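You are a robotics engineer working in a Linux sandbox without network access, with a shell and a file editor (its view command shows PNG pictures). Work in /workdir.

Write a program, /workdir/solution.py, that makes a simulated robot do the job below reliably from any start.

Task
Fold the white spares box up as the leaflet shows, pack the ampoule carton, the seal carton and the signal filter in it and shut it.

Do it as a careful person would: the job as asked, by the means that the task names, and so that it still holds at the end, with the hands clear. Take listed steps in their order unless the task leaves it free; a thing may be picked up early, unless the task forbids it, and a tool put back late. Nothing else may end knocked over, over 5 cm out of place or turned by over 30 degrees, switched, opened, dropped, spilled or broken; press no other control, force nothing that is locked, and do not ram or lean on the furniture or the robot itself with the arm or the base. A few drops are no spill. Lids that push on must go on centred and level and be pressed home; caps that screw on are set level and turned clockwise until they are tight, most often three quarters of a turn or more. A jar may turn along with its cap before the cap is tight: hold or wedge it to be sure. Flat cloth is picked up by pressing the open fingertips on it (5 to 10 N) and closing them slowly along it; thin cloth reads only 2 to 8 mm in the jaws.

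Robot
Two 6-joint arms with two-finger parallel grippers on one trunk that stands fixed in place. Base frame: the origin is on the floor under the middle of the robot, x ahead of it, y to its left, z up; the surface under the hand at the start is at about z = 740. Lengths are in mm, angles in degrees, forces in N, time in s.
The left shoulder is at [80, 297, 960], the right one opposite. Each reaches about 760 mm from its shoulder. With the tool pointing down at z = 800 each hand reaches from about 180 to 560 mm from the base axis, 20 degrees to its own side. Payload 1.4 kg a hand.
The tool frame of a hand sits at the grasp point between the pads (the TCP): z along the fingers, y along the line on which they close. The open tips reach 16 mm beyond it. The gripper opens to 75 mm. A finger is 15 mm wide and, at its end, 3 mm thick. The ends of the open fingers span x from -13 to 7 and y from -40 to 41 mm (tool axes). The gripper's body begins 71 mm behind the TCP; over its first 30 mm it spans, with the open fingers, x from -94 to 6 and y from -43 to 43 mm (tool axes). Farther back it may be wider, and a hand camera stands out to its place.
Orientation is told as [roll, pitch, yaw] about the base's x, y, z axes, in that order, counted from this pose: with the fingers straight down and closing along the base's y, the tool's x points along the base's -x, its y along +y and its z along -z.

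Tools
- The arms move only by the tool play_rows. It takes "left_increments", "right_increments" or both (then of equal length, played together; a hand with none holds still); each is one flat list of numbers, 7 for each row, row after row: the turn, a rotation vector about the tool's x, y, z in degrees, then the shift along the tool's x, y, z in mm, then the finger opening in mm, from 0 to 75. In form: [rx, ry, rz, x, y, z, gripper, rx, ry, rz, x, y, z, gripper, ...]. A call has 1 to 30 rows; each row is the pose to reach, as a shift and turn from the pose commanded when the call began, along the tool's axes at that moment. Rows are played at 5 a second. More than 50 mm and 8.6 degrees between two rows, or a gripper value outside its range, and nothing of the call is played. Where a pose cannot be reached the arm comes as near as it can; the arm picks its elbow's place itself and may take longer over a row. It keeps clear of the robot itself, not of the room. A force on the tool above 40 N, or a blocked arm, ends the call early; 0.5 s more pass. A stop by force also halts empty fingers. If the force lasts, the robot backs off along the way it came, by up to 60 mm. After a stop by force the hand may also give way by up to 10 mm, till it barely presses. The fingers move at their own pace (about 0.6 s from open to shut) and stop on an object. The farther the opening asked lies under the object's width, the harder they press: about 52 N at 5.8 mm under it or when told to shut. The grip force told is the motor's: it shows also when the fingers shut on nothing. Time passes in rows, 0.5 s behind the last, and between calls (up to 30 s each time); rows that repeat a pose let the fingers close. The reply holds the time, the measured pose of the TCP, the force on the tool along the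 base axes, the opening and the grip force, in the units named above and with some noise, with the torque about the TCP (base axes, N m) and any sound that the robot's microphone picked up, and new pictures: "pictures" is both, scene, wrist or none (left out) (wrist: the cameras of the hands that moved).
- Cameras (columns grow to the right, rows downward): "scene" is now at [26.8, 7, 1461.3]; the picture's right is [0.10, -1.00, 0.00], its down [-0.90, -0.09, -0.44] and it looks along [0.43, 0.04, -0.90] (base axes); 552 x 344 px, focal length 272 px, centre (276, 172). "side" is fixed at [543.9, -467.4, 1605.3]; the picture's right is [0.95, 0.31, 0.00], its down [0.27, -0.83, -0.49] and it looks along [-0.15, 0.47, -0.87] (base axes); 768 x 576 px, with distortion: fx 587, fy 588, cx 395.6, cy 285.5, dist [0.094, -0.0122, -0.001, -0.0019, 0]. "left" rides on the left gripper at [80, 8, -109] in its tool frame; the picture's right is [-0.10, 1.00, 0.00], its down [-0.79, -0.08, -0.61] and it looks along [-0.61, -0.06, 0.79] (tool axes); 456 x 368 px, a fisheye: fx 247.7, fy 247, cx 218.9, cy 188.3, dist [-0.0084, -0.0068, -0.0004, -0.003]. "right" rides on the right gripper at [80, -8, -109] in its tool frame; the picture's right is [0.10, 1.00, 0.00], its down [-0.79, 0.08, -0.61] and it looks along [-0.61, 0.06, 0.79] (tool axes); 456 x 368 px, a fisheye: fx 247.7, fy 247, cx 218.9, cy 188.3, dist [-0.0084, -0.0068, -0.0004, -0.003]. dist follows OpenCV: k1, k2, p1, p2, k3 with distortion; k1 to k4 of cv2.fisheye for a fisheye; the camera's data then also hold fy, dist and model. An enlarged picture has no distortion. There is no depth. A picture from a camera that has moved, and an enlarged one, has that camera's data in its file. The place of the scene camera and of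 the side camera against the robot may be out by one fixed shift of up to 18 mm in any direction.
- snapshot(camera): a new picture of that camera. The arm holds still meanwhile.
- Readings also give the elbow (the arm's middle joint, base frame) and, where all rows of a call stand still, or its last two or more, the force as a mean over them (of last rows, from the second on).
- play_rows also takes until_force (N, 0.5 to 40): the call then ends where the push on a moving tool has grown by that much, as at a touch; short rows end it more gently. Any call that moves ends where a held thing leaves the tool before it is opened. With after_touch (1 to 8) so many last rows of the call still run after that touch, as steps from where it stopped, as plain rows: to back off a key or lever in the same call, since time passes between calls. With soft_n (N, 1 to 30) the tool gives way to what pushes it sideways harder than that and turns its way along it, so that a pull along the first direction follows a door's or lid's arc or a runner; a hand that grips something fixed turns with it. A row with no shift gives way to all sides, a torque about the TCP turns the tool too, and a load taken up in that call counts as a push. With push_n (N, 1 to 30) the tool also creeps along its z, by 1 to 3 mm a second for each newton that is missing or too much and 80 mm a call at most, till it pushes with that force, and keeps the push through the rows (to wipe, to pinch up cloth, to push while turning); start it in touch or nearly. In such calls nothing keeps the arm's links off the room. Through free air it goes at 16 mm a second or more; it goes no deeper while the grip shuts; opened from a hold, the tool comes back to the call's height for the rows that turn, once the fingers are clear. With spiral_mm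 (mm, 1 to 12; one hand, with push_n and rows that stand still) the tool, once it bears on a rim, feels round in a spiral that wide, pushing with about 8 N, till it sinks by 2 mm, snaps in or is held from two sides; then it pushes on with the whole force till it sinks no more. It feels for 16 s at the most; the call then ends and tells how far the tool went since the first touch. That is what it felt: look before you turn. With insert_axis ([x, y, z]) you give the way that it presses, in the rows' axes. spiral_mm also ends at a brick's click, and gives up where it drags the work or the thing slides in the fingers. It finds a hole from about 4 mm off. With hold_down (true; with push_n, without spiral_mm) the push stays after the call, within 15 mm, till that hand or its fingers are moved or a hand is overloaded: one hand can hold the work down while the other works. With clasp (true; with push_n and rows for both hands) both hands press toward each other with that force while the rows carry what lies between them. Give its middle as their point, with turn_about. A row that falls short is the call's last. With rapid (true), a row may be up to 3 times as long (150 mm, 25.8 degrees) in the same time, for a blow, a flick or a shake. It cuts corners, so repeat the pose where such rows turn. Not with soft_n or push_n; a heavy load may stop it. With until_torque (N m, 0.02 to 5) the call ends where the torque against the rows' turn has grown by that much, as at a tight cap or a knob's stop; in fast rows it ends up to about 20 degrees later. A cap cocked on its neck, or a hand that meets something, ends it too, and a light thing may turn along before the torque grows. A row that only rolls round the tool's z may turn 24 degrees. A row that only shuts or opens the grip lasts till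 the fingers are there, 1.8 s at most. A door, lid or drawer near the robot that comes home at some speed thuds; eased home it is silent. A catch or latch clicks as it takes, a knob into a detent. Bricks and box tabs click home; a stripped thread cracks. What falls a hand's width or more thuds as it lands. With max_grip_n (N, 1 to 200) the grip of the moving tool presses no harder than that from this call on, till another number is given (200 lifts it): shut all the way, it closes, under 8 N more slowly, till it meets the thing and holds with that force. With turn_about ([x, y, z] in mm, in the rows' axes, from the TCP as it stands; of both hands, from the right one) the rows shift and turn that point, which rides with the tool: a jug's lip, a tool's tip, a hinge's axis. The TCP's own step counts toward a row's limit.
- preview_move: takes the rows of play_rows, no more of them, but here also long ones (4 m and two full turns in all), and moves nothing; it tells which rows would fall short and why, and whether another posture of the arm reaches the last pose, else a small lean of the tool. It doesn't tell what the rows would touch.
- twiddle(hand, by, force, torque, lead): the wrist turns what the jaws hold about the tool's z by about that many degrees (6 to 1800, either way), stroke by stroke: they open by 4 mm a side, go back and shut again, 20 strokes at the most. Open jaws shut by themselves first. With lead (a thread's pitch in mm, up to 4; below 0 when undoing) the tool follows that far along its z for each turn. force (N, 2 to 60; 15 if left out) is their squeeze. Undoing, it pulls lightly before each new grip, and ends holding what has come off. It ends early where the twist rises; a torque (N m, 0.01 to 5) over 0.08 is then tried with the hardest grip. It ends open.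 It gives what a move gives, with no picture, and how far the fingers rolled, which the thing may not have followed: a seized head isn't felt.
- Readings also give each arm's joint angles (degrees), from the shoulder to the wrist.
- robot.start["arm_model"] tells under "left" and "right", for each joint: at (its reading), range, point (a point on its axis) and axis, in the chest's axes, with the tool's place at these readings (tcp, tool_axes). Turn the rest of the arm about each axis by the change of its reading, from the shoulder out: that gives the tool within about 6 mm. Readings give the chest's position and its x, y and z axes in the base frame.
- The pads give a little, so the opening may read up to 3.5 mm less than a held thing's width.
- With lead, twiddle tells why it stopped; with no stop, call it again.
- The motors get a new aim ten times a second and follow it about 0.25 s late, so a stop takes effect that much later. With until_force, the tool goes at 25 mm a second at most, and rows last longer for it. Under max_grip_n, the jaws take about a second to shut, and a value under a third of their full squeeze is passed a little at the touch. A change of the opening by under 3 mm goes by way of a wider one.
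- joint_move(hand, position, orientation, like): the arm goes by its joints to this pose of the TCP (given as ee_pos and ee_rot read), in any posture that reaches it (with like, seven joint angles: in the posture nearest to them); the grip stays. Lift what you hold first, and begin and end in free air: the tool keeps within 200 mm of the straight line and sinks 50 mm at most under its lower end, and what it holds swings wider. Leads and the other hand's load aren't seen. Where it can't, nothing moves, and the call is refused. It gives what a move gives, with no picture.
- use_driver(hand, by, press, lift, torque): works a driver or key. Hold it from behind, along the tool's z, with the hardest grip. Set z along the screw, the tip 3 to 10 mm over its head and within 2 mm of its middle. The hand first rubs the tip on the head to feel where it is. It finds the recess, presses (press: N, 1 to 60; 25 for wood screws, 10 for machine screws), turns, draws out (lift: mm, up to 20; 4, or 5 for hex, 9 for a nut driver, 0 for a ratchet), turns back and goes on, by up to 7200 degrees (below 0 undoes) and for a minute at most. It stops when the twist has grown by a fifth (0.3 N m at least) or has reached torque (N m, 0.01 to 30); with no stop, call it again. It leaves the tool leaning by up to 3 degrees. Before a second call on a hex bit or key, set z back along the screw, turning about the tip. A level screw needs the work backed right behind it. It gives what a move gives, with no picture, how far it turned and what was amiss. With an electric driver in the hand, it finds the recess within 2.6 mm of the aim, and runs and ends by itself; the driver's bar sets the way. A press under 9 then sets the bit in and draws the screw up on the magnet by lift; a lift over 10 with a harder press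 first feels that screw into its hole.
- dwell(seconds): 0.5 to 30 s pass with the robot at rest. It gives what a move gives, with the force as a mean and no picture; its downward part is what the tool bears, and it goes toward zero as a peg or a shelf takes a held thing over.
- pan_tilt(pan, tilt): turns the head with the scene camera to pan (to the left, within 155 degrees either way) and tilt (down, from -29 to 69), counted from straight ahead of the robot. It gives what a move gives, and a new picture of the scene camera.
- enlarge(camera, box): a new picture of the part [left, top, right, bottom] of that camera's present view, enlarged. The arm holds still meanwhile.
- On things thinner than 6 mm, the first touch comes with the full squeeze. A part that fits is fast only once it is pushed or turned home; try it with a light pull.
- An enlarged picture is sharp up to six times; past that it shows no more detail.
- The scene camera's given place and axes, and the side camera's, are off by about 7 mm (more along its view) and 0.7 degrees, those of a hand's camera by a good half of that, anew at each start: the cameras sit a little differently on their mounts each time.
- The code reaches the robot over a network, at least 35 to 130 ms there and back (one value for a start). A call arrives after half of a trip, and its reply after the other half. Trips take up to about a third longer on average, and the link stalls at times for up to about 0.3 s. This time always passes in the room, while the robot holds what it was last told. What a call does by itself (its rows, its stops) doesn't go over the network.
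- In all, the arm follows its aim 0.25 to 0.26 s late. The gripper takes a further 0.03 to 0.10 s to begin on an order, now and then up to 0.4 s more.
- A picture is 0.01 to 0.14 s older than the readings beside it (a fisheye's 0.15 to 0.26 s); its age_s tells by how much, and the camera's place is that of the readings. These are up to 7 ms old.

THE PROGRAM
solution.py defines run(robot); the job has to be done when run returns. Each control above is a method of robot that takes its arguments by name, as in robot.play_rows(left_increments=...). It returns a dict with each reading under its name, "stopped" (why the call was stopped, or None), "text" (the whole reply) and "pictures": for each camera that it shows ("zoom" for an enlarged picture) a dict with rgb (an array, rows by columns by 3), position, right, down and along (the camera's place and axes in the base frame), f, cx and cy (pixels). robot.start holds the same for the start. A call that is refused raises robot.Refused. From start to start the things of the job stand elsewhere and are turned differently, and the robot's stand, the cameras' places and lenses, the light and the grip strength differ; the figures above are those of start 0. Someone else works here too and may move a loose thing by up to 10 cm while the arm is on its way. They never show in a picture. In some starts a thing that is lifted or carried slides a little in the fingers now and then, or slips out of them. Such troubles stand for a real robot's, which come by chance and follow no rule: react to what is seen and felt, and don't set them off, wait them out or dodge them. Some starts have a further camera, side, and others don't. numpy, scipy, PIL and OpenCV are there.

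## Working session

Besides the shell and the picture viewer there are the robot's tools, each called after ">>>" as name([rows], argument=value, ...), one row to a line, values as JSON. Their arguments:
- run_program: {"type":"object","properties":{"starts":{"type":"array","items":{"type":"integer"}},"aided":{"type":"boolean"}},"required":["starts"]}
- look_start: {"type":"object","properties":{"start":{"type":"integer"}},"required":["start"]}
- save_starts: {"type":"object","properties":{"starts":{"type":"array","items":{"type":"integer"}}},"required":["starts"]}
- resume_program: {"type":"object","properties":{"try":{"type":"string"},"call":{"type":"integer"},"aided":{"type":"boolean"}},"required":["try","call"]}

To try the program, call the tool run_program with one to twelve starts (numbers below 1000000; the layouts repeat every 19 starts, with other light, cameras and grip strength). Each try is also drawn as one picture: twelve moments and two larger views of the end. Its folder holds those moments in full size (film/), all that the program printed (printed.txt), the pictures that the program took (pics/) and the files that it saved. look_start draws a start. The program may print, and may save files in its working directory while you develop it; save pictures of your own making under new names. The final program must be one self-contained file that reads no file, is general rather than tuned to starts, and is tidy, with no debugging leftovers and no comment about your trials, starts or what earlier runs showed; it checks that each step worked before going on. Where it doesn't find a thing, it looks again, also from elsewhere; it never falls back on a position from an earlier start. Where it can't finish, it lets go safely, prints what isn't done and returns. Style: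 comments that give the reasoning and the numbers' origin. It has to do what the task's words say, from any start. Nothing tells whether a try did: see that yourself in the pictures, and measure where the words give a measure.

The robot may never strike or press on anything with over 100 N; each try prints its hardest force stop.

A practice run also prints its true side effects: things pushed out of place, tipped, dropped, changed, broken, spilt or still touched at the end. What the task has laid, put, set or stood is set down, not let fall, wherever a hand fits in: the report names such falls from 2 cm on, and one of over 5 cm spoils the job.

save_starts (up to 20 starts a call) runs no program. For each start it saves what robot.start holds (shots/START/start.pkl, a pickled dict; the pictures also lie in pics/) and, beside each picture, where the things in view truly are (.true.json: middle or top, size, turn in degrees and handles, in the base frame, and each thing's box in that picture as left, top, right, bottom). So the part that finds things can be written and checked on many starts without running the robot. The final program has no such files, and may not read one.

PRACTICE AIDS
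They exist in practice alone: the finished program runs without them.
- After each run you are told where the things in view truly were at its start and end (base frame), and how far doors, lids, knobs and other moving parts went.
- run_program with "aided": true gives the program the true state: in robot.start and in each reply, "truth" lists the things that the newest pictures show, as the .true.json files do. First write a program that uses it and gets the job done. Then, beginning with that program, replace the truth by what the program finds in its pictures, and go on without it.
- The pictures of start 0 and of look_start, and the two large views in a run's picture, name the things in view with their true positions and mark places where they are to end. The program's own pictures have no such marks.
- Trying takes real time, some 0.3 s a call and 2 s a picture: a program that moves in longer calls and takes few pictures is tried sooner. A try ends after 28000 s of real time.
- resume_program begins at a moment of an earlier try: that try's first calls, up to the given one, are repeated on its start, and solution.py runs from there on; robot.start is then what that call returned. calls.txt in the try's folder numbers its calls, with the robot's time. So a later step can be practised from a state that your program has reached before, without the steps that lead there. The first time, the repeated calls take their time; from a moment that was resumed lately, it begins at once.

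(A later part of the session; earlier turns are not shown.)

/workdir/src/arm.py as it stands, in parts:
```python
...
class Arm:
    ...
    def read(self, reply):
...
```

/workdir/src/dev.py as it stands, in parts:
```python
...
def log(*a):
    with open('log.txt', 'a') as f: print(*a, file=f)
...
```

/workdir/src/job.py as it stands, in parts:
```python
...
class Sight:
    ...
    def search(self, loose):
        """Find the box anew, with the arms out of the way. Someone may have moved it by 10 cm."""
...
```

```bash
cd /workdir && cat lv lc lt | head -60; grep -n "arrange\|move_box\|TROUBLE\|survey" runs/064_start59/log.txt | cut -c1-200 | head -60; ./lc 64/59 side
```

```text
#!/bin/bash
# usage: lv RUN/START [FROM] [N]  compact log view
d=$(ls -d /workdir/runs/$(printf %03d ${1%/*})_start${1#*/})
sed -n "/${2:-.}/,\$p" $d/log.txt | sed -E -e 's/ (s[-+]|fe[-+]|top|iw|w[-+])=[-0-9]+\??//g' -e 's/ +/ /g' | cut -c1-${W:-175} | head -${3:-40}
#!/usr/bin/env python3
# one line per stage of creasing: lc RUN/START [name] [N]
import sys,re,glob
r,s=sys.argv[1].split('/'); nm=sys.argv[2] if len(sys.argv)>2 else 'side'; N=int(sys.argv[3]) if len(sys.argv)>3 else 40
out=[];cur=None;last=''
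for l in open(glob.glob('/workdir/runs/%03d_start%s/log.txt'%(int(r),s))[0]):
    w=l.split()
    if not w: continue
    if w[0]=='crease' and w[1].startswith(nm): out.append('== '+' '.join(w[1:])); cur=None
    elif w[0].startswith(nm) and w[1] in('land','shut','roll','twist','fold'):
        m=re.search(r'\[(.*?)\] N (\S+) Fe (\S+) g (\S+) (\S+) lag \d+ ?(\S+=(\S+))?',l); a=m[7] or '0'; p=[round(float(x)) for x in m[1].split()]
        if w[1]=='land': out.append('%s p%d a%s:'%(w[3],p[0],a)); cur=w[0]
        elif w[1] in('shut','twist'): out[-1]+=' %s%s/%.0f/%s'%(w[1][0],round(float(m[4])),float(m[5]),a)
        else: out[-1]+=' %s p%d l%d N%s g%s/%.0f a%s'%(w[1],p[0],p[2],m[2],round(float(m[4])),float(m[5]),a)
    elif cur and w[0]=='>' and 'stopped' in l: out[-1]+=' STOP['+l.split('stopped')[1][:60].strip()+']'
    elif cur and w[0].startswith('look'):
        k={'side':'s','wing':'w','flap':'fl'}[cur[:4]]+cur[4:]; a,b=l.split('TRUE'); f=lambda t:(re.search(r' '+re.escape(k)+r'=(\S+)',t) or [0,'0'])[1]
        out[-1]+=' => %s(%s)'%(f(a),f(b)); cur=None
print('\n'.join(x[:230] for x in out[:N]))
#!/bin/bash
# compact view of the shutting: lt RUN/START [N]
d=$(ls -d /workdir/runs/$(printf %03d ${1%/*})_start${1#*/})
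grep -E '^(clamped|tuck|swing r|swing l.* fw|TROUBLE|pressed|END)' <(awk '/MARK shut/{delete a;n=0} {a[n++]=$0} END{for(i=0;i<n;i++)print a[i]}' $d/log.txt) | sed -E -e 's/ (s[-+]|fe[-+]|be[-+]|top|iw|fw|w[-+])=[-0-9]+\??//g' -e 's/ +/ /g' -e 's/ t[0-9]+ \[ ?[-0-9.]+ / [/' -e 's/F \[ ?[-0-9.]+ /F[/' -e 's/ g ([0-9.]+) [0-9.]+/ g\1/' -e 's/ \| [0-9]+ ([-0-9]+) .*/ y\1/' | cut -c1-120 | head -${2:-30}
4:survey [270.    3.2 740. ] -15.831834725505 leaflet [486.  40. 740.] edge 138.36208  | 283 9 741 y-16 t0
70:arrange ['side-', 'right', 55, -1] fine False fits -0 target [ 365. -115.] 15.000000000000002 score 3
71:move_box right ['side+', 20, -1] room 5
121:arrange ['side-', 'right', 0, 1] fine False fits -7 target [365. -85.] 15.000000000000002 score 4
122:move_box right ['side+', 20, -1] room -1
126:arrange ['side-', 'right', -35, 1] fine False fits -6 target [365. -85.] 15.000000000000002 score 4
127:move_box left [-40] room 30
143:arrange ['side-', 'right', -35, 1] fine False fits -3 target [ 375. -115.] 7.499999999999999 score 5
144:move_box right [0] room 30
147:arrange ['side-', 'right', 0, 1] fine False fits -1 target [ 375. -115.] 7.499999999999999 score 5
148:move_box right [0] room 30
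150:arrange ['side-', 'right', 0, 1] fine False fits -1 target [ 375. -115.] 7.499999999999999 score 5
151:move_box right [0] room 30
153:arrange ['side-', 'right', 0, 1] fine False fits -1 target [ 375. -115.] 7.499999999999999 score 5
154:move_box right [0] room 30
156:TROUBLE the box could not be brought within reach s-=27 s+=89 fe+=-3 be+=-14 | 384 -102 741 y17 t0
168:arrange ['side-', 'right', 0, 1] fine False fits -9 target [365. -85.] 15.000000000000002 score 4
169:move_box right [0] room 30
172:arrange ['side-', 'right', 0, 1] fine False fits -9 target [365. -85.] 15.000000000000002 score 4
173:move_box right [0] room 30
175:arrange ['side-', 'right', 0, 1] fine False fits -8 target [365. -85.] 15.000000000000002 score 4
176:move_box right ['side+', 20, -1] room -2
179:arrange ['side-', 'right', -35, 1] fine False fits -8 target [365. -85.] 15.000000000000002 score 4
180:move_box left [-40] room 30
182:TROUBLE the box could not be brought within reach s-=27 s+=89 fe+=-2 be+=-14 | 377 -86 741 y16 t0
184:arrange ['side-', 'right', -35, 1] fine False fits 1 target [ 375. -115.] 7.499999999999999 score 5
185:move_box right [0] room 30
187:arrange ['side-', 'right', 0, 1] fine False fits 1 target [ 375. -115.] 7.499999999999999 score 5
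188:move_box right [0] room 30
190:arrange ['side-', 'right', 0, 1] fine False fits 1 target [ 375. -115.] 7.499999999999999 score 5
191:move_box right [0] room 30
193:arrange ['side-', 'right', 0, 1] fine False fits 0 target [ 375. -115.] 7.499999999999999 score 5
194:move_box right [0] room 30
196:TROUBLE the box could not be brought within reach s-=27 s+=89 fe+=-2 be+=-14 | 383 -104 742 y16 t0
198:arrange ['side-', 'right', 0, 1] fine False fits 1 target [ 375. -115.] 7.499999999999999 score 5
199:move_box right [0] room 30
201:arrange ['side-', 'right', 0, 1] fine False fits 1 target [ 375. -115.] 7.499999999999999 score 5
202:move_box right [0] room 30
204:arrange ['side-', 'right', 0, 1] fine False fits 1 target [ 375. -115.] 7.499999999999999 score 5
205:move_box right [0] room 30
207:arrange ['side-', 'right', 0, 1] fine False fits 0 target [ 375. -115.] 7.499999999999999 score 5
208:move_box right [0] room 30
210:TROUBLE the box could not be brought within reach s-=27 s+=89 fe+=-2 be+=-14 | 384 -105 741 y16 t0
== side+ right 0 1 room 12
t260 p22 a0: s69/0/0 s66/0/0 s64/0/0 s62/8/0 roll p17 l30 N24 g54/0 a1 => 0(0)
t280 p21 a1: s70/6/1 s66/0/1 s63/3/1 s62/15/1 roll p18 l29 N26 g55/0 a9 => 7(9)
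t302 p26 a9: s71/0/9 s68/0/9 s66/4/9 s66/14/9 roll p22 l29 N23 g59/5 a52 => 21(21)
t320 p28 a21: s71/0/21 s68/0/21 s66/2/22 s65/14/22 t60/14/32 t54/2/43 t44/4/56 t35/3/68 t27/2/79 t22/7/85 => 47(45)
t348 p41 a45: fold p32 l34 N17 g14/6 a142 => 84(85)
t375 p56 a85: fold p50 l34 N16 g22/6 a150 => 89(89)
== side- right -35 1 room 9
== side- right -35 1 room 9
t449 p16 a0: s64/0/0 s63/8/0 roll p16 l29 N20 g58/0 a5 => 4(5)
t466 p20 a5: s67/0/5 s65/8/5 roll p19 l30 N21 g59/0 a11 => 12(11)
t483 p20 a11: s67/0/11 s66/14/12 roll p21 l29 N21 g57/0 a17 => 17(17)
t500 p20 a17: s66/6/17 s65/14/17 STOP[in row 3 (right hand): the force on the tool passed its lim] => 18(18)
== side- right -35 1 room 9
t520 p23 a18: s68/0/18 s66/8/18 roll p21 l29 N22 g54/0 a22 => 22(22)
t536 p22 a22: s67/0/22 s64/14/22 t59/2/33 t51/7/44 t48/12/25 STOP[in row 3 (right hand): the force on the tool passed its lim] => 24(24)
== side- right -35 1 room 9
t619 p21 a24: s64/0/24 s64/14/25 roll p20 l30 N21 g55/8 a55 => 27(27)
t636 p25 a27: s68/0/27 s66/6/27 STOP[in row 3 (right hand): the force on the tool passed its lim] => 27(28)
== side- right 0 1 room 9
t739 p25 a27: s68/0/27 s66/14/28 t60/2/39 STOP[in row 8 (right hand): the force on the tool passed its lim] => 27(27)
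```

```bash
cd /workdir && sed -n '96,158p' runs/064_start59/log.txt | cut -c1-230
```

```text
  look17 139/142 322/339 305/305 [ 365.5 -116.4    0.5] y12.8 s-=17 s+=89 fe+=-13 be+=-14   TRUE s-=17 | 376 -110 741 y13 t0
side- land 24.7 t500 [20.   1.8 -0.4] N 28 Fe -4 g 74.2 0.1 lag 54 s-=17 | 376 -110
side-  shut 65.0 t501 [22.   2.6 -1.2] N 25 Fe -2 g 65.9 6.0 lag 53 s-=17 | 376 -110
side-  shut 61.8 t502 [21.4  2.6 -1.1] N 28 Fe -4 g 65.4 14.2 lag 51 s-=17 | 376 -110
    > play_rows stopped in row 3 (right hand): the force on the tool passed its limit at 40 N (the readings are from after the stop); the commanded pose is now the measured one
trouble
  resync right [3.9 5.2 4.2]
  look18 190/192 361/386 325/327 [ 365.  -110.4    0.3] y17.2 s-=18 s+=89 fe+=-13 be+=-14   TRUE s-=18 | 376 -104 741 y17 t0
crease side- right -35 1 room 9
  look19 172/176 360/385 326/327 [ 365.6 -110.3    0.4] y17.2 s-=18 s+=89 fe+=-13 be+=-14   TRUE s-=18 | 376 -104 741 y17 t0
side- land 24.9 t520 [23.2  3.9 -0.9] N 26 Fe -2 g 74.0 0.1 lag 54 s-=18 | 376 -104
side-  shut 68.0 t521 [22.3  2.7 -0.8] N 28 Fe -5 g 67.7 0.0 lag 52 s-=18 | 376 -104
side-  shut 64.8 t522 [22.6  2.4 -0.6] N 27 Fe -3 g 65.9 7.7 lag 51 s-=18 | 376 -104
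side-  roll 55.9 t528 [21.4  4.2 29.4] N 22 Fe -2 g 54.3 0.1 lag 75 s-=22 | 378 -103
  look20 141/144 328/349 299/299 [ 367.6 -109.9    0.5] y17.1 s-=22 s+=88 fe+=-11 be+=-14   TRUE s-=22 | 378 -103 741 y17 t0
side- land 26.0 t536 [21.7  3.1 -0.6] N 25 Fe -4 g 73.7 0.0 lag 55 s-=22 | 378 -103
side-  shut 65.4 t538 [21.8  3.  -1.2] N 24 Fe -4 g 67.1 0.1 lag 52 s-=22 | 378 -103
side-  shut 62.2 t540 [22.7  3.7 -1.2] N 26 Fe -3 g 64.5 14.2 lag 52 s-=22 | 378 -104
side-  twist 57.5 t542 [20.9  2.3 -1.5] N 25 Fe -3 g 58.7 1.5 lag 50 s-=33 | 377 -101
side-  twist 48.7 t544 [24.7  5.4 -2.4] N 23 Fe -1 g 51.4 6.8 lag 52 s-=44 | 377 -100
side-  twist 44.4 t547 [15.   3.4  0.5] N 28 Fe -3 g 48.3 11.9 lag 44 s-=25 | 383 -99
    > play_rows stopped in row 3 (right hand): the force on the tool passed its limit at 40 N (the readings are from after the stop); the commanded pose is now the measured one
trouble
  resync right [-0.7  4.9  6. ]
  look21 167/192 359/397 269/307 [ 372.5 -102.3    0.3] y19.8 s-=24 s+=88 fe+=-11 be+=-14   TRUE s-=24 | 383 -96 742 y20 t0
arrange ['side-', 'right', 0, 1] fine False fits -7 target [365. -85.] 15.000000000000002 score 4
move_box right ['side+', 20, -1] room -1
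  resync left [-0.   0.1 -0.3]
  look22 231/237 360/372 221/222 [372.4 -98.2   0.1] y19.8 s-=24 s+=88 fe+=-11 be+=-13   TRUE s+=88 be+=-14 | 383 -96 742 y20 t0
  look23 233/241 360/369 243/244 [372.3 -80.9  -0.5] y15.5 s-=23 s+=89 fe+=-11 be+=-13   TRUE s+=89 fe+=-3 be+=-14 | 377 -84 742 y15 t0
arrange ['side-', 'right', -35, 1] fine False fits -6 target [365. -85.] 15.000000000000002 score 4
move_box left [-40] room 30
  look24 248/251 300/331 209/236 [363.3 -93.5   0.8] y15.2 s-=25 s+=91 fe+=-11 be+=-14   TRUE s-=24 s+=89 fe+=-3 be+=-14 | 376 -85 741 y15 t0
crease side- right -35 1 room 9
  look25 155/172 333/366 290/305 [364.2 -91.    0.1] y15.3 s-=24 s+=89 fe+=-11 be+=-14   TRUE s-=24 | 376 -85 741 y15 t0
side- land 26.6 t619 [21.4  2.1 -0.3] N 28 Fe -3 g 74.3 0.0 lag 55 s-=24 | 376 -85
side-  shut 64.5 t621 [22.4  2.5 -1.2] N 25 Fe -3 g 64.0 0.0 lag 55 s-=24 | 376 -85
side-  shut 61.3 t622 [21.5  2.1 -0.9] N 26 Fe -5 g 64.2 14.1 lag 54 s-=25 | 376 -85
side-  roll 53.6 t628 [19.9  5.  29.6] N 21 Fe -5 g 55.4 7.9 lag 75 s-=55 | 378 -83
  look26 129/140 311/344 283/288 [366.7 -88.8   0.4] y15.6 s-=27 s+=89 fe+=-11 be+=-14   TRUE s-=27 | 378 -83 741 y15 t0
side- land 27.6 t636 [25.   2.3 -0.7] N 26 Fe -3 g 74.1 0.1 lag 58 s-=27 | 378 -83
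side-  shut 67.2 t638 [24.7  2.4 -0.9] N 25 Fe -3 g 67.6 0.0 lag 56 s-=27 | 378 -83
side-  shut 64.0 t639 [23.9  2.2 -0.8] N 26 Fe -4 g 66.0 5.7 lag 55 s-=27 | 378 -83
    > play_rows stopped in row 3 (right hand): the force on the tool passed its limit at 40 N (the readings are from after the stop); the commanded pose is now the measured one
trouble
  resync right [3.3 5.4 4.3]
  look27 173/194 343/376 283/294 [368.1 -86.2   0.1] y17.0 s-=27 s+=89 fe+=-10 be+=-14   TRUE s-=28 | 379 -80 741 y17 t0
arrange ['side-', 'right', -35, 1] fine False fits -3 target [ 375. -115.] 7.499999999999999 score 5
move_box right [0] room 30
  resync left [ 0.1  0.2 -0.2]
  look28 195/196 351/382 292/293 [ 372.6 -104.4   -0.2] y16.9 s-=27 s+=90 fe+=-10 be+=-14   TRUE s-=27 s+=89 fe+=-3 be+=-14 | 384 -99 741 y17 t0
arrange ['side-', 'right', 0, 1] fine False fits -1 target [ 375. -115.] 7.499999999999999 score 5
move_box right [0] room 30
  look29 195/196 346/378 293/294 [ 372.3 -105.8   -0.1] y17.0 s-=27 s+=90 fe+=-10 be+=-14   TRUE s-=27 s+=89 fe+=-3 be+=-14 | 384 -101 741 y17 t0
arrange ['side-', 'right', 0, 1] fine False fits -1 target [ 375. -115.] 7.499999999999999 score 5
move_box right [0] room 30
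  look30 196/197 346/378 292/293 [ 372.6 -106.3   -0.2] y17.0 s-=27 s+=90 fe+=-10 be+=-14   TRUE s-=27 s+=89 fe+=-3 be+=-14 | 384 -101 742 y17 t0
arrange ['side-', 'right', 0, 1] fine False fits -1 target [ 375. -115.] 7.499999999999999 score 5
move_box right [0] room 30
  look31 194/195 345/376 291/292 [ 372.7 -107.5   -0.3] y17.0 s-=27 s+=90 fe+=-10 be+=-14   TRUE s-=27 s+=89 fe+=-3 be+=-14 | 384 -102 741 y17 t0
TROUBLE the box could not be brought within reach s-=27 s+=89 fe+=-3 be+=-14 | 384 -102 741 y17 t0
  look32 418/441 [ 372.2 -107.2   -0.1] y17.0 s-=27 s+=89 fe+=-10 be+=-14   TRUE s-=27 | 384 -102 741 y17 t0
crease side- right 0 1 room 9
```

```bash
cd /workdir && cat src/arm.py
```

```text
# ---------------------------------------------------------------- the arms
JOINTS = [0, 1, 3, 4, 5, 6]                         # the third of the seven readings is no joint
STIFFNESS = np.array([80.0, 80, 80, 12, 10, 10])    # N m/rad, from pressing on the table: command against reading
FLEX = np.array([0.03, 0.03, 0.05, 0.45, 0.5, 0.45])  # degrees per N m that a joint bends without its motor reading it
TIP = np.array([0.0, 0.0, 16.0])                    # the fingers' end, in the tool frame
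# What is unknown of an arm, and by how much: joint zeros, further flex under its own weight, shift and turn of its
# foot, shift and turn of its camera.
UNKNOWN = np.array([1, 1.5, 1, 4, 4, 4] + [0.01, 0.05, 0.1, 0.3, 0.4, 0.01] + [25, 25, 10, 0.5, 1.2, 1] + [4] * 3 + [0.5] * 3)
WORK = np.array([370.0, 0.0, TABLE])                # the foot's turn is counted about the middle of the work


@dataclass
class Pose:
    """Where a hand truly is to be, and the force that it is to exert there at the tool point `at`."""
    p: np.ndarray
    R: np.ndarray
    gap: float
    push: np.ndarray = field(default_factory=lambda: np.zeros(3))
    at: np.ndarray = field(default_factory=lambda: TIP)

    def but(self, **changes):
        return replace(self, **changes)

    def raised(self, height):
        return replace(self, p=self.p + height * UP, push=np.zeros(3))

    def toward(self, other, t):
        """Part of the way to another pose. The fingers go at once: they take small steps badly."""
        return Pose(self.p + t * (other.p - self.p), rv(t * to_rv(other.R @ self.R.T)) @ self.R, other.gap,
                    self.push + t * (other.push - self.push), self.at + t * (other.at - self.at))


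def touching(point, R, gap, at=TIP, push=(0, 0, 0)):
    """The pose that has the tool point `at` on this point."""
    at = np.array(at, float)
    return Pose(point - R @ at, R, gap, np.array(push, float), at)


def finger_points(gap, side):
    """Corners of one finger in the tool frame: 3 mm thick at its end, widening toward the gripper's body."""
    return np.array([(x, side * (gap / 2 + y), z) for x, y, z in [
        (6, 0, 16), (6, 3.5, 16), (-7, 0, 16), (-7, 3.5, 16), (6, 0, -70), (6, 24, -70), (-94, 0, -60), (-94, 22, -70)]])


def block(xs, ys, zs):
    return np.array([(x, y, z) for x in xs for y in ys for z in zs], float)


BODY = block((6, -94), (-63, 63), (-71, -160))      # as wide as the robot's own guard takes it to be
JAWS = block((6, -70), (-57, 57), (-20, -71))       # likewise
LENS = block((65, 95), (-23, 23), (-94, -124))
HAND = np.r_[BODY, JAWS, LENS]
PLATFORM = block((-200, 165), (-400, 400), (840,))      # the top of the robot's platform, from where its guard stops a hand


class Arm:
    """One arm: its kinematics, its errors as the hand camera shows them, its readings and its aim."""

    def __init__(self, name, start):
        model, chest = start['arm_model'][name], np.array(start['chest position'])
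        self.name, self.side = name, 1 if name == 'left' else -1
        self.q0, self.limits = np.array(model['at'])[JOINTS], np.array(model['range'])[JOINTS]
        self.points = np.array(model['point'])[JOINTS] + chest
        self.axes = np.array([unit(model['axis'][j]) for j in JOINTS])
        self.p0, self.R0 = model['tcp'] + chest, Rot.from_matrix(np.array(model['tool_axes']).T).as_matrix()
        self.skew = [np.cross(np.eye(3), axis) for axis in self.axes]
        # The arm lies in an upright plane; there its links are complex numbers (outward + i upward), the hand pointing down.
        centre = self.points[5] + self.axes[5] * ((self.points[4] - self.points[5]) @ self.axes[5])
        plane = np.cross(self.axes[1], UP) + 1j * UP
        self.wrist, self.shoulder = (centre - self.p0) @ self.R0, (self.points[1] - self.points[0]) @ plane
        self.links = np.diff(np.r_[self.points[1:4], [centre]] @ plane) * [1, 1, -1j / np.exp(1j * np.angle(self.R0[:, 2] @ plane))]
        self.sense = np.sign([self.axes[0] @ UP, 1, 1, 1, self.axes[4] @ plane.real, self.axes[5] @ self.R0[:, 2]])
        self.zero = np.zeros(6)
        self.zero = self.q0 - self.solve(self.p0, self.R0)[0]
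        self.error = np.zeros(len(UNKNOWN))
        self.read(start)
        self.sent = self.told                       # the commanded pose, in the robot's own reckoning
        self.goal, self.trim, self.in_step = Pose(self.p, self.R, 75), np.zeros(3), False
        view = View(start['pictures'][name])
        self.mount = (view.p - self.told[0]) @ self.told[1], self.told[1].T @ view.R

    def chain(self, q):
        """The tool's place and axes, and each joint's point and axis, at these joint angles."""
        R, t, points, axes = np.eye(3), np.zeros(3), [], []
        for K, axis, point, d in zip(self.skew, self.axes, self.points, np.radians(q - self.q0)):
            points.append(R @ point + t)
            axes.append(R @ axis)
            Q = np.eye(3) + np.sin(d) * K + (1 - np.cos(d)) * K @ K
            t, R = t + R @ (point - Q @ point), R @ Q
        return R @ self.p0 + t, R @ self.R0, np.array(points), np.array(axes)

    def solve(self, p, R):
        """Joint angles for a pose, and by how much (mm) the wrist is within the reach of upper arm and forearm."""
        upper, fore, last = self.links
        wrist = p + R @ self.wrist - self.points[0]
        bearing = np.arctan2(wrist[1], wrist[0])
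        out, across = np.array([np.cos(bearing), np.sin(bearing), 0]), np.array([-np.sin(bearing), np.cos(bearing), 0])
        pitch = np.arctan2(-R[:, 2] @ out, -R[2, 2])
        span = wrist @ out + 1j * wrist[2] - self.shoulder - last * np.exp(-1j * pitch)
        inner = np.arccos(np.clip((abs(span) ** 2 - abs(upper) ** 2 - abs(fore) ** 2) / (2 * abs(upper * fore)), -1, 1))
        elbow = inner + np.angle(fore / upper)
        shoulder = np.angle((upper + fore * np.exp(-1j * elbow)) / span)
        hinge = np.sin(pitch) * UP - np.cos(pitch) * out
        q = [bearing, shoulder, elbow, pitch - shoulder - elbow, np.arcsin(R[:, 2] @ across), np.arctan2(-hinge @ R[:, 1], hinge @ R[:, 0])]
        return self.sense * np.degrees(q) + self.zero, abs(upper) + abs(fore) - abs(span)

    def torques(self, q, force, at):
        """What a force on the tool point `at` does to the joints, and what the arm's own weight does (N m)."""
        p, R, points, axes = self.chain(q)
        masses = [(1, (points[1] + points[2]) / 2, 15), (2, (points[2] + points[3]) / 2, 12), (3, points[4], 6),
                  (5, p + R @ [-30, 0, -100], 9)]   # last joint that bears it, place, weight in N: rough guesses do
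        weight = sum(-cross(axes, place - points)[:, 2] * newtons * (np.arange(6) <= last) for last, place, newtons in masses)
        return cross(axes, p + R @ at - points) @ force / 1000, weight / 1000

    def truly(self, q, load, weight, error):
        """The tool's true pose at these readings."""
        p, R, _, _ = self.chain(q + error[:6] + error[6:12] * weight + FLEX * (weight + load))
        turn = rv(error[15:18])
        return WORK + turn @ (p - WORK) + error[12:15], turn @ R

    def camera(self, p, R, error):
        return p + R @ (self.mount[0] + error[18:21]), R @ rv(error[21:24]) @ self.mount[1]

    def joints(self, pose):
        """The joint command that brings about a pose and its push, and the reach that is left."""
        turn = rv(self.error[15:18])
        p = WORK + turn.T @ (pose.p - WORK - self.error[12:15])
        q, spare = self.solve(p, turn.T @ pose.R)
        load, weight = self.torques(q, -pose.push, pose.at)
        return q - self.error[:6] - self.error[6:12] * weight - FLEX * (weight + load) - np.degrees(load / STIFFNESS), spare

    def command(self, pose):
        """The pose to ask for, in the robot's own reckoning."""
        q = np.clip(self.joints(pose.but(p=pose.p + self.trim))[0], *(self.limits + [2, -2]).T)
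        return Pose(*self.chain(q)[:2], pose.gap)

    def eased(self, pose):
        """High up or far out the hand cannot point straight down. This leans it outward, as far as it must."""
        axis = unit(np.cross(pose.p - self.points[0], UP))
        for lean in range(0, 40, 4):
            leaning = pose.but(R=rv(lean * axis) @ pose.R)
            q, spare = self.joints(leaning)
            if q[3] < self.limits[3, 1] - 6 and spare > 5:
                return leaning
        return pose

    def ways(self, start, end, count):
        """So many poses on the line from one to another. The hand turns as its joints would, so that the wrist never has to pass its stop."""
        (q0, _), (q1, _) = self.joints(start), self.joints(end)
        return [start.toward(end, t).but(R=self.truly(q0 + t * (q1 - q0), 0, 0, self.error)[1]) for t in np.arange(1, count + 1) / (count + 1)]

    def read(self, reply):
        key = self.name + '_'
        self.told = np.array(reply[key + 'ee_pos']), Rot.from_euler('xyz', reply[key + 'ee_rot'], degrees=True).as_matrix() @ DOWN
        self.q = self.solve(*self.told)[0]
        self.force, self.gap, self.grip = np.array(reply[key + 'contact_force']), reply[key + 'finger_gap'], reply[key + 'grasp_force']
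        self.load, self.weight = self.torques(self.q, self.force, np.zeros(3))
        self.load += self.chain(self.q)[3] @ reply[key + 'ft_torque']
        self.p, self.R = self.truly(self.q, self.load, self.weight, self.error)

    def point(self, at):
        return self.p + np.asarray(at, float) @ self.R.T

    def calibrate(self, sightings):
        """Fit the arm's errors to where its camera truly was: (joints, weight, place, axes, information) each."""
        # The model is good to about half a millimetre and 0.15 degrees, however good a picture is.
        floor = np.diag([0.5] * 3 + [0.15] * 3) ** 2
        scales = [np.linalg.cholesky(np.linalg.inv(np.linalg.inv(s[4] + 1e-3 * np.eye(6)) / 4 + floor)).T for s in sightings]

        def misses(error):
            out = [error / UNKNOWN]
            for (q, weight, p, R, _), scale in zip(sightings, scales):
                p1, R1 = self.camera(*self.truly(q, 0, weight, error), error)
                out.append(scale @ np.r_[p - p1, to_rv(R @ R1.T)])
            return np.concatenate(out)

        result = least_squares(misses, self.error, loss='soft_l1', f_scale=2, x_scale=UNKNOWN, ftol=1e-3)
        self.error = result.x
        self.p, self.R = self.truly(self.q, self.load, self.weight, self.error)
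        self.goal = Pose(self.p, self.R, self.goal.gap)
        return np.sqrt(np.mean(result.fun[len(UNKNOWN):].reshape(-1, 6) ** 2, 1))

    def park(self):
        """Beside the table's near corner, out of the scene camera's view of it."""
        return Pose(np.array([250.0, 520 * self.side, 930]), DOWN, self.goal.gap)


class Rig:
    """The robot, moved by true poses."""

    def __init__(self, robot):
        self.robot, self.clicks = robot, 0
        self.arms = [Arm(name, robot.start) for name in ('left', 'right')]

    def call(self, control, **arguments):
        try:
            reply = getattr(self.robot, control)(**arguments)
        except self.robot.Refused as refusal:
            raise Trouble('%s was refused: %s' % (control, refusal))
        self.clicks += sum(line.count('click') for line in reply['text'].splitlines() if line.startswith('heard'))
        if 'clock' in reply:
            for arm in self.arms:
                arm.read(reply)
        return reply

    def other(self, arm):
        return self.arms[arm is self.arms[0]]

    def play(self, paths, laden=False, **options):
        """Play a row for each pose, of one arm or of both together. Tells whether the rows ran to their end."""
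        count = max(map(len, paths.values()))
        ahead = {arm: [arm.command(pose) for pose in path + path[-1:] * (count - len(path))] for arm, path in paths.items()}
        for arm, path in paths.items():
            arm.goal = path[-1]
        slips = 0
        while all(ahead.values()):
            ahead = self.in_rows(ahead)
            arguments, played = {}, 30
            for arm, rows in ahead.items():
                p, R = arm.sent
                arguments[arm.name + '_increments'] = [float(x) for row in rows[:30] for x in (*to_rv(R.T @ row.R), *(row.p - p) @ R, row.gap)]
                arm.sent = rows[:30][-1].p, rows[:30][-1].R
            reply = self.call('play_rows', **arguments, **options)
            if reply['stopped'] or 'out of reach' in reply['text']:
                short = max(np.linalg.norm(arm.sent[0] - arm.told[0]) for arm in ahead)
                upset = self.arms if reply['stopped'] else list(ahead)      # a stop also takes the other hand's push away
                for arm in upset:
                    arm.sent, arm.in_step = arm.told, False
                # Card that only brushes both pads counts as held, and its going stops the call. The rest is then played on.
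                slip = re.search(r'row (\d+).*left the tool', reply['text'])
                if slip and slips < 4 and not laden:
                    played, slips, count = int(slip[1]) - 1, slips + 1, max(map(len, ahead.values()))
                    ahead = {arm: ahead.get(arm) or [arm.command(arm.goal)] * count for arm in self.arms}
                elif reply['stopped'] or short > 12:
                    for arm in upset:
                        arm.goal = Pose(arm.p, arm.R, arm.goal.gap)
                    return False
            ahead = {arm: rows[played:] for arm, rows in ahead.items()}
        return True

    @staticmethod
    def in_rows(commands):
        """The same commands with more between them where need be: a row may be 50 mm and 8.6 degrees long."""
        rows = {arm: [] for arm in commands}
        for step in zip(*commands.values()):
            starts = [rows[arm][-1] if rows[arm] else Pose(*arm.sent, 0) for arm in commands]
            parts = 1 + int(max(max(np.linalg.norm(b.p - a.p) / 49, np.linalg.norm(to_rv(b.R @ a.R.T)) / 8.5) for a, b in zip(starts, step)))
            for arm, a, b in zip(commands, starts, step):
                rows[arm] += [a.toward(b, (k + 1) / parts) for k in range(parts)]
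        return rows

    @staticmethod
    def line(start, *poses, speed=120, spin=40):
        """Rows, five a second, that go through these poses at this speed (mm/s) and spin (degrees/s)."""
        rows = []
        for a, b in zip((start,) + poses, poses):
            count = int(max(np.linalg.norm(b.p - a.p) / speed, np.linalg.norm(to_rv(b.R @ a.R.T)) / spin) * 5 - 1e-6) + 1
            rows += [a.toward(b, (k + 1) / count) for k in range(count)]
        return rows

    def go(self, arm, *poses, speed=120, spin=40, **options):
        return self.play({arm: self.line(arm.goal, *poses, speed=speed, spin=spin)}, **options)

    def must(self, arm, *poses, **options):
        if not self.go(arm, *poses, **options):
            raise Trouble('the %s hand was stopped on its way' % arm.name)

    def together(self, goals, speed, spin=15):
        """Both hands, each to its pose, so that they arrive at the same time."""
        count = max(len(self.line(arm.goal, pose, speed=speed, spin=spin)) for arm, pose in goals.items())
        if not self.play({arm: [arm.goal.toward(pose, (k + 1) / count) for k in range(count)] for arm, pose in goals.items()}):
            raise Trouble('the hands were stopped on their way')

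    def insist(self, goals):
        """The same, and then lower the aims till the hands are as low as they should be, with up to 14 N more."""
        for _ in range(5):
            self.together(goals, 30)
            high = {arm: (arm.point(pose.at) - pose.p - pose.R @ pose.at)[2] for arm, pose in goals.items()}
            if max(high.values()) < 2.5:
                break
            for arm in goals:
                arm.trim[2] = max(arm.trim[2] - np.clip(high[arm], -4, 10), -30)

    def settle(self, arm):
        """Friction leaves the hand a millimetre or three short; aim that much farther from now on."""
        arm.trim = arm.trim + np.clip(arm.goal.p - arm.p, -4, 4)

    def travel(self, arm, pose, height):
        """Up to a clear height, across, and down to a pose in free air."""
        arm.trim = np.zeros(3)
        start, end = [arm.eased(end.raised(max(0, height - end.p[2]))) for end in (arm.goal, pose)]
        rows = self.line(arm.goal, start, speed=200)
        if not arm.in_step:     # after a stop the commanded pose is unknown, and only a joint move sets it anew
            self.play({arm: rows})
            log('  resync', arm.name, arm.sent[0] - arm.told[0])  # DEV
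            arm.sent, rows = arm.told, []
            with suppress(Trouble):
                self.call('joint_move', hand=arm.name, position=arm.told[0].tolist(), like=np.insert(arm.q, 2, 0).tolist(),
                          orientation=Rot.from_matrix(arm.told[1] @ DOWN).as_euler('xyz', degrees=True).tolist())
                arm.in_step = True
        rows += self.line(start, *map(arm.eased, arm.ways(start, end, 3)), end, speed=230, spin=42) + self.line(end, pose, speed=200)
        if not self.play({arm: rows}):
            raise Trouble('the %s hand was stopped on its way' % arm.name)

    def cover(self, view, arm, margin):
        """Mark what an arm hides in a view."""
        for side in (-1, 1):
            view.hide(arm.point(finger_points(arm.gap, side)), margin)
        view.hide(arm.point(block((6, -30, -94), (-46, 46), (-71, -100))), margin)
        if np.linalg.norm(view.p - arm.point(arm.mount[0])) > 30:
            view.hide(arm.point(np.r_[LENS, block((0, -75), (-30, 30), (-100, -200))]), margin)
            points = arm.chain(arm.q)[2]
            for a, b in zip(points[1:4], points[2:5]):
                view.hide(np.r_[a + block(*[(-50, 50)] * 3), b + block(*[(-50, 50)] * 3)], margin)

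    def hand_view(self, arm, doubt, margin=5):
        """A picture of a hand's camera, placed by the calibrated arm."""
        view = View(self.call('snapshot', camera=arm.name)['pictures'][arm.name], doubt)
        view.p, view.R = arm.camera(arm.p, arm.R, arm.error)
        return self.covered(view, margin)

    def covered(self, view, margin):
        if view.fisheye is None:
            view.hide(PLATFORM, 4)
        for arm in self.arms:
            self.cover(view, arm, margin)
        return view

    def rest(self):
        self.call('dwell', seconds=0.5)     # a fisheye's picture is up to a quarter of a second old
```

```bash
cd /workdir && cat > st.py <<'EOF'
import glob,re,sys
for f in sorted(glob.glob('runs/06[2-4]_start*/log.txt')):
    L=open(f).read().splitlines(); cr=''
    for i,l in enumerate(L):
        if l.startswith('crease'): cr=l
        if 'stopped' in l and l.strip().startswith('>') and ('passed its limit' in l):
            prev=[p for p in L[max(0,i-3):i] if not p.strip().startswith('>')]
            p=re.sub(r' +',' ',prev[-1]) if prev else ''
            print(f[5:16], re.search(r'row \d+ \(\w+',l)[0] if re.search(r'row \d+ \(\w+',l) else l[:40], '|', cr[7:30] if p[:4] in('side','wing','flap') else '', '|', p[:95])
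EOF
python3 st.py | cut -c1-170 | head -70
```

```text
062_start39 row 4 (left | wing+ left -15 -1 room  | wing+ land 27.5 t929 [28.3 3.3 -1.9] N 27 Fe 3 g 74.3 0.1 lag 80 w+=0 | 365 -43
062_start45 row 3 (left |  |  look4 168/178 247/310 152/152 [304.8 63.8 -0.3] y7.3 TRUE | 303 63 741 y8 t0
062_start47 row 4 (right | side- right -35 -1 room | side- land 19.5 t159 [19.6 3.9 -2.6] N 26 Fe -2 g 74.3 0.1 lag 52 s-=0 | 421 -63
062_start53 row 3 (left |  |  look55 104/119 233/319 434/456 [368.6 -34.8 -0.2] y0.1 fw=90 top=83 iw=99 s-=87 fe-=90 be-=91 
062_start54 row 6 (right | side- right 0 -1 room 6 | side- land 56.0 t424 [55.7 5.8 1.1] N 25 Fe -2 g 75.1 0.1 lag 59 s-=83 | 382 -81
062_start54 row 12 (right | side- right 0 -1 room 6 | side- land 56.0 t604 [55.4 5.2 1.4] N 24 Fe -1 g 75.0 0.0 lag 56 s-=83 | 386 -81
062_start54 row 7 (right | side- right 0 -1 room 7 | side- land 56.0 t1464 [54.4 6. 1.4] N 25 Fe 0 g 75.1 0.0 lag 55 s-=84 | 379 -71
062_start54 row 7 (right | side- right 0 -1 room 7 | side- land 56.0 t1560 [53.3 5.1 1.2] N 25 Fe -1 g 74.6 0.1 lag 58 s-=85 | 389 -68
062_start57 row 8 (left | side+ left 0 1 room 15 | side+ land 56.0 t376 [54.2 2.6 1.8] N 23 Fe -2 g 74.9 0.1 lag 55 s+=86 | 423 118
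062_start57 row 3 (left |  |  look65 138/166 113/116 72/99 [381.2 161.3 -0.2] y165.0 fw=90 top=87 iw=103 fl=2 s-=90 fe-=97 b
064_start58 row 9 (right | side+ right 0 1 room 24 | side+ land 56.0 t355 [51.8 1.4 0.9] N 20 Fe -5 g 74.1 0.0 lag 64 s+=72 | 344 -84
064_start58 row 2 (right | side- right 0 -1 room 9 | side- land 22.7 t450 [21.9 1.7 -2. ] N 26 Fe -1 g 74.9 0.1 lag 38 s-=7 | 394 -71
064_start58 row 3 (right | side- right 0 -1 room 9 | side- shut 68.8 t451 [20.7 3.7 -2. ] N 1 Fe 0 g 72.0 0.0 lag 0 s-=7 | 393 -71
064_start58 row 4 (left | wing- left -15 1 room 1 | wing- shut 61.0 t937 [24.3 2.8 -2.3] N 25 Fe -4 g 62.4 3.0 lag 33 w-=0 | 385 -72
064_start59 row 3 (right |  |  look12 183/186 355/380 318/319 [ 366.2 -116.5 0.1] y14.6 s+=89 fe+=-13 be+=-14 TRUE | 377 -109
064_start59 row 3 (right | side- right -35 1 room  | side- shut 61.8 t502 [21.4 2.6 -1.1] N 28 Fe -4 g 65.4 14.2 lag 51 s-=17 | 376 -110
064_start59 row 3 (right | side- right -35 1 room  | side- twist 44.4 t547 [15. 3.4 0.5] N 28 Fe -3 g 48.3 11.9 lag 44 s-=25 | 383 -99
064_start59 row 3 (right | side- right -35 1 room  | side- shut 64.0 t639 [23.9 2.2 -0.8] N 26 Fe -4 g 66.0 5.7 lag 55 s-=27 | 378 -83
064_start59 row 8 (right | side- right 0 1 room 9 | side- twist 59.4 t744 [27.1 4.4 -2.1] N 24 Fe -2 g 59.8 2.3 lag 60 s-=39 | 386 -97
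064_start60 row 9 (left | side+ left 0 -1 room 7 | side+ land 56.0 t413 [55.5 2.2 1.8] N 22 Fe -5 g 74.8 0.0 lag 69 s+=82 | 290 -9
064_start60 row 3 (right |  |  look20 158/159 322/323 299/300 [363.6 -87.8 0.4] y15.0 s+=84 fe+=2 TRUE | 374 -93 742 y16 t0
064_start60 row 1 (right | side- right -55 1 room  | side- shut 67.1 t547 [21.8 4.1 -1.3] N 24 Fe -3 g 67.7 0.0 lag 51 s-=5 | 375 -93
064_start66 row 4 (right | side- right -35 -1 room | side- shut 66.8 t267 [21.1 2.2 -4. ] N 24 Fe -4 g 67.4 0.1 lag 43 s-=0 | 418 -63
064_start67 row 4 (right | side- right 0 -1 room 1 | side- land 19.5 t198 [18. 3.4 -1.8] N 29 Fe -1 g 74.5 0.0 lag 42 s-=0 | 427 -126
064_start67 row 3 (right | side- right 0 -1 room 1 | side- shut 65.0 t201 [19.2 6.3 -2.5] N 0 Fe 1 g 65.1 0.0 lag 0 s-=0 | 428 -127
064_start70 row 2 (right | side+ right 35 1 room 3 | side+ shut 62.7 t426 [18.9 0.7 -2.6] N 24 Fe -3 g 62.3 0.1 lag 92 s+=0 | 360 -74
064_start71 row 2 (left | wing- left -15 1 room 1 | wing- land 27.5 t881 [26.2 5.4 -1.8] N 30 Fe -2 g 74.9 0.1 lag 35 w-=1 | 380 -66
064_start79 row 3 (right | side- right -55 1 room  | side- twist 50.3 t584 [19.4 1.3 -1.5] N 25 Fe -5 g 50.8 2.6 lag 50 s-=34 | 397 -92
```

```bash
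cd /workdir && cat runs/064_start61/log.txt | cut -c1-220 | tail -22; echo ------; ./lv 64/60 'MARK pack' 60 | tail -32; cat runs/064_start60/printed.txt | tail -5
```

```text
  File "solution.py", line 1470, in clear_table
    self.bring(name, partial(places, name, end), partial(aside, end))
    ~~~~~~~~~~^^^^^^^^^^^^^^^^^^^^^^^^^^^^^^^^^^^^^^^^^^^^^^^^^^^^^^^
  File "solution.py", line 1436, in bring
    self.stand_clear()
    ~~~~~~~~~~~~~~~~^^
  File "solution.py", line 1214, in stand_clear
    self.park()
    ~~~~~~~~~^^
  File "solution.py", line 1049, in park
    self.fly(arm, arm.park())
    ~~~~~~~~^^^^^^^^^^^^^^^^^
  File "solution.py", line 1044, in fly
    self.rig.travel(arm, pose, max(self.top_between(arm.goal.p, pose.p) + 50, TABLE + 100))
    ~~~~~~~~~~~~~~~^^^^^^^^^^^^^^^^^^^^^^^^^^^^^^^^^^^^^^^^^^^^^^^^^^^^^^^^^^^^^^^^^^^^^^^^
  File "solution.py", line 774, in travel
    raise Trouble('the %s hand was stopped on its way' % arm.name)
<run_path>.Trouble: the right hand was stopped on its way

  resync left [-0.1 -0.   1.6]
  resync right [-0.5 -0.8 -2.3]
END t178  | 382 -148 741 y-15 t0
------
 item seal carton [ 271. -380.9] 89.0 t1377 ('TRUE', [281.0, -391.0, 750.0], 92.0, 0)
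 item seal carton [ 269.3 -385.6] 90.0 t1382 ('TRUE', [281.0, -391.0, 750.0], 92.0, 0)
grip seal carton r t1387 [ -85. -310.6 4.3] F [-0.8 0.9 2.3] g 40.8 26.3 be-=90 be+=90 fw=90 bw=44 fl=58 | 368 -86 741 y0 t0
down seal carton r t1399 [23.2 35.5 8.3] F [-0.8 -0.6 3.8] g 40.7 25.9 be-=90 be+=90 fw=90 bw=44 lid=20 | 368 -86 741 y0 t0
 item seal carton [383.8 -41.5] 179.0 t1402 ('TRUE', [390.0, -50.0, 753.0], 180.0, 0)
 item signal filter [ 433.6 -124.7] 106.0 t1422 ('TRUE', [441.0, -386.0, 750.0], -89.0, 0)
TROUBLE the signal filter is not where it was be-=90 be+=87 fw=90 bw=44 | 368 -86 741 y0 t0
 look71 569/637 [361.6 -78. -0.2] y-0.7 fw=91 bw=45 lid=21 fl=57 be-=91 be+=89 TRUE fw=90 fl=58 | 368 -86 741 y0 t0
le "solution.py", line 1433, in bring
 self.transfer(name, places())
 ~~~~~~~~~~~~~^^^^^^^^^^^^^^^^
 File "solution.py", line 1396, in transfer
 raise Trouble('the %s is not where it was' % name)
<run_path>.Trouble: the signal filter is not where it was

During handling of the above exception, another exception occurred:

Traceback (most recent call last):
 File "solution.py", line 2170, in run
 getattr(job, f)()
 ~~~~~~~~~~~~~~~^^
 File "solution.py", line 1962, in pack
 self.bring(name, partial(self.places_inside, name), partial(self.packed, clear=13))
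 ~~~~~~~~~~^^^^^^^^^^^^^^^^^^^^^^^^^^^^^^^^^^^^^^^^^^^^^^^^^^^^^^^^^^^^^^^^^^^^^^^^^
 File "solution.py", line 1438, in bring
 self.locate(name)
 ~~~~~~~~~~~^^^^^^
 File "solution.py", line 1191, in locate
 raise Trouble('the %s was not found' % name)
<run_path>.Trouble: the signal filter was not found

END t1483 fw=90 fl=58 | 368 -86 741 y0 t0
FAILED pack Trouble('the signal filter was not found')
```

```bash
cd /workdir && head -32 runs/064_start61/log.txt | cut -c1-260; echo; grep -n "item signal\|grip signal\|down signal\|draw_near" runs/064_start60/log.txt | cut -c1-150; ls runs/064_start60/pics | tail -32 | tr '\n' ' '; tail -45 runs/064_start60/calls.txt | cut -c1-140
```

```text
MARK prepare 0 0
  resync left [-0.   0.1 -0. ]
  resync right [-0.1 -0.1 -0. ]
survey [ 397.6 -146.6  740. ] -15.523643268867879 leaflet [651.  22. 740.] edge 225.0  | 382 -148 741 y-15 t0
cal left 11 [1.4 0.8 1.1 0.6 1.  0.5 0.6 0.6 1.  1.  1.1] t66  | 382 -148 741 y-15 t0
  look1 488/488 [ 397.5 -146.5    0.1] y-15.6    TRUE  | 382 -148 741 y-15 t0
cal right 12 [0.7 0.7 1.7 1.8 1.7 2.  0.9 0.8 0.9 0.8 0.3 1. ] t130  | 382 -148 741 y-15 t0
  look2 488/488 [ 397.5 -146.5    0.1] y-15.6    TRUE  | 382 -148 741 y-15 t0
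  item ampoule carton [ 582.6 -361.6] 126.0 t134 ('TRUE', [566.0, -363.0, 750.0], 128.0, 0)
  item seal carton [ 422.2 -435.5] 127.0 t134 ('TRUE', [407.0, -439.0, 750.0], 127.0, 0)
  item signal filter [365.1 402.8] 98.0 t134 ('TRUE', [346.0, 401.0, 750.0], -88.0, 0)
draw_near ampoule carton right 20 room 10
  item ampoule carton [ 640.9 -404. ] 124.0 t141 ('TRUE', [619.0, -406.0, 750.0], 127.0, 0)
    > play_rows stopped in row 6 (right hand): the arm was blocked; the commanded pose is now the measured one
TROUBLE the right hand was stopped on its way  | 382 -148 741 y-15 t0
  resync left [ 0.2 -0.   2.3]
  resync right [ -8.    0.7 -11.8]
    > play_rows stopped in row 11 (right hand): the arm was blocked; the commanded pose is now the measured one
epare
    self.clear_table()
    ~~~~~~~~~~~~~~~~^^
  File "solution.py", line 1470, in clear_table
    self.bring(name, partial(places, name, end), partial(aside, end))
    ~~~~~~~~~~^^^^^^^^^^^^^^^^^^^^^^^^^^^^^^^^^^^^^^^^^^^^^^^^^^^^^^^
  File "solution.py", line 1436, in bring
    self.stand_clear()
    ~~~~~~~~~~~~~~~~^^
  File "solution.py", line 1214, in stand_clear
    self.park()
    ~~~~~~~~~^^
  File "solution.py", line 1049, in park
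    self.fly(arm, arm.park())

11:  item signal filter [324.  514.8] 23.0 t138 ('TRUE', [325.0, 508.0, 750.0], 18.0, 0)
20:  item signal filter [325.8 515.4] 18.0 t189 ('TRUE', [325.0, 508.0, 750.0], 18.0, 0)
21:grip signal filter l t194 [ 53.4 451.9   3.4] F [-0.1  0.1  0.8] g 29.7 25.8  | 276 56 741 y0 t0
22:down signal filter l t204 [ 85.7 -63.8   7.3] F [-0.8  0.9  0.1] g 29.7 25.9  | 276 56 741 y0 t0
23:  item signal filter [350.9  -1.5] 179.0 t208 ('TRUE', [356.0, -7.0, 753.0], 0.0, 0)
24:  item signal filter [351.7   1.1] 176.0 t216 ('TRUE', [356.0, -7.0, 753.0], 0.0, 0)
25:grip signal filter r t221 [ 85.8 -61.7   4.8] F [0.5 0.6 1.6] g 29.7 26.8  | 275 59 741 y0 t0
26:down signal filter r t231 [ 169.2 -445.7    4.3] F [ 0.  -0.1  3.4] g 29.7 27.2  | 275 59 741 y0 t0
27:  item signal filter [ 428.1 -384.9] 89.0 t235 ('TRUE', [441.0, -386.0, 750.0], -89.0, 0)
308:  item signal filter [ 433.6 -124.7] 106.0 t1422 ('TRUE', [441.0, -386.0, 750.0], -89.0, 0)
901_zoom.json 901_zoom.png 902_zoom.json 902_zoom.png 905_left.json 905_left.png 908_right.json 908_right.png 911_left.json 911_left.png 914_left.json 914_left.png 917_left.json 917_left.png 920_left.json 920_left.png 923_left.json 923_left.png 927_right.json 927_right.png 930_right.json 930_right.png 933_right.json 933_right.png 936_right.json 936_right.png 939_right.json 939_right.png 941_zoom.json 941_zoom.png 942_scene.json 942_scene.png 842 1437.3 s enlarge
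843 1437.4 s enlarge
844 1437.6 s enlarge
845 1439.4 s play_rows
846 1440.5 s dwell
847 1440.6 s snapshot
848 1442.4 s play_rows
849 1443.5 s dwell
850 1443.6 s snapshot
851 1445.5 s play_rows
852 1446.5 s dwell
853 1446.6 s snapshot
854 1448.4 s play_rows
855 1449.5 s dwell
856 1449.7 s snapshot
857 1451.5 s play_rows
858 1452.6 s dwell
859 1452.7 s snapshot
860 1454.6 s play_rows
861 1455.7 s dwell
862 1455.8 s snapshot
863 1458.6 s play_rows
864 1459.7 s dwell
865 1459.8 s snapshot
866 1463.4 s play_rows
867 1465.2 s play_rows
868 1466.3 s dwell
869 1466.4 s snapshot
870 1468.2 s play_rows
871 1469.3 s dwell
872 1469.4 s snapshot
873 1471.2 s play_rows
874 1472.4 s dwell
875 1472.5 s snapshot
876 1474.3 s play_rows
877 1475.4 s dwell
878 1475.5 s snapshot
879 1478.1 s play_rows
880 1479.2 s dwell
881 1479.3 s snapshot
882 1482.7 s play_rows
883 1482.8 s enlarge
884 1485.6 s pan_tilt
885 1490.3 s play_rows
886 1495.3 s play_rows
```

```bash
cd /workdir && sed -n '828,846p' runs/064_start60/calls.txt; ls runs/064_start60/pics | grep png | tail -26 | tr '\n' ' '; ls runs/064_start61/pics | grep png | tail -8 | tr '\n' ' '; tail -22 runs/064_start61/calls.txt; ls runs/064_start61/film; cat mont.py
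```

```text
828 1420.6 s play_rows
829 1421.7 s dwell
830 1421.8 s snapshot
831 1424.5 s play_rows
832 1428.0 s play_rows
833 1429.1 s dwell
834 1429.2 s snapshot
835 1430.5 s play_rows
836 1432.3 s play_rows
837 1435.7 s play_rows
838 1435.8 s snapshot
839 1436.3 s enlarge
840 1437.1 s enlarge
841 1437.2 s snapshot
842 1437.3 s enlarge
843 1437.4 s enlarge
844 1437.6 s enlarge
845 1439.4 s play_rows
846 1440.5 s dwell
879_right.png 882_left.png 885_left.png 888_left.png 892_right.png 896_scene.png 897_zoom.png 898_zoom.png 899_scene.png 900_zoom.png 901_zoom.png 902_zoom.png 905_left.png 908_right.png 911_left.png 914_left.png 917_left.png 920_left.png 923_left.png 927_right.png 930_right.png 933_right.png 936_right.png 939_right.png 941_zoom.png 942_scene.png 107_zoom.png 108_scene.png 109_zoom.png 110_scene.png 111_zoom.png 114_right.png 143_zoom.png 144_scene.png 102 152.0 s play_rows
103 153.4 s play_rows
104 154.2 s joint_move
105 156.6 s play_rows
106 158.4 s play_rows
107 160.8 s play_rows
108 162.6 s play_rows
109 165.9 s play_rows
110 167.2 s play_rows
111 168.0 s play_rows
112 168.8 s joint_move
113 170.3 s play_rows
114 171.5 s play_rows
115 172.3 s play_rows
116 173.1 s joint_move
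117 174.7 s play_rows
118 176.5 s play_rows
119 178.3 s play_rows
120 178.3 s enlarge
121 181.2 s pan_tilt
122 185.8 s play_rows
123 190.2 s play_rows
00_0s.png
01_9s.png
02_29s.png
03_47s.png
04_66s.png
05_77s.png
06_91s.png
07_114s.png
08_134s.png
09_136s.png
10_161s.png
11_190s.png
import sys,glob,cv2,numpy as np
# usage: mont.py pattern cols [scale] [from] [to]  (of the newest run)
d=sorted(glob.glob('runs/*'),key=lambda s:(int(s.split('/')[1].split('_')[0]),s))[-1]
pat=sys.argv[1]
fs=sorted(glob.glob(pat if pat.startswith('runs') else d+'/'+pat)); cols=int(sys.argv[2]); sc=float(sys.argv[3]) if len(sys.argv)>3 else 1
if len(sys.argv)>4: fs=eval('fs['+sys.argv[4]+']') if ':' in sys.argv[4] else [fs[int(i)] for i in sys.argv[4].split(',')]
ims=[]
for f in fs:
    im=cv2.imread(f); h=int(344*sc); im=cv2.resize(im,(int(im.shape[1]*h/im.shape[0]),h),interpolation=cv2.INTER_AREA if sc<1 else cv2.INTER_CUBIC)
    cv2.putText(im,f.split('/')[-1][:-4],(3,14),0,0.5,(0,0,255),1); ims.append(im)
w=max(i.shape[1] for i in ims); ims=[np.pad(i,((0,0),(0,w-i.shape[1]),(0,0))) for i in ims]
while len(ims)%cols: ims.append(ims[0]*0)
cv2.imwrite('pics/a.png',np.vstack([np.hstack(ims[i:i+cols]) for i in range(0,len(ims),cols)]))
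```

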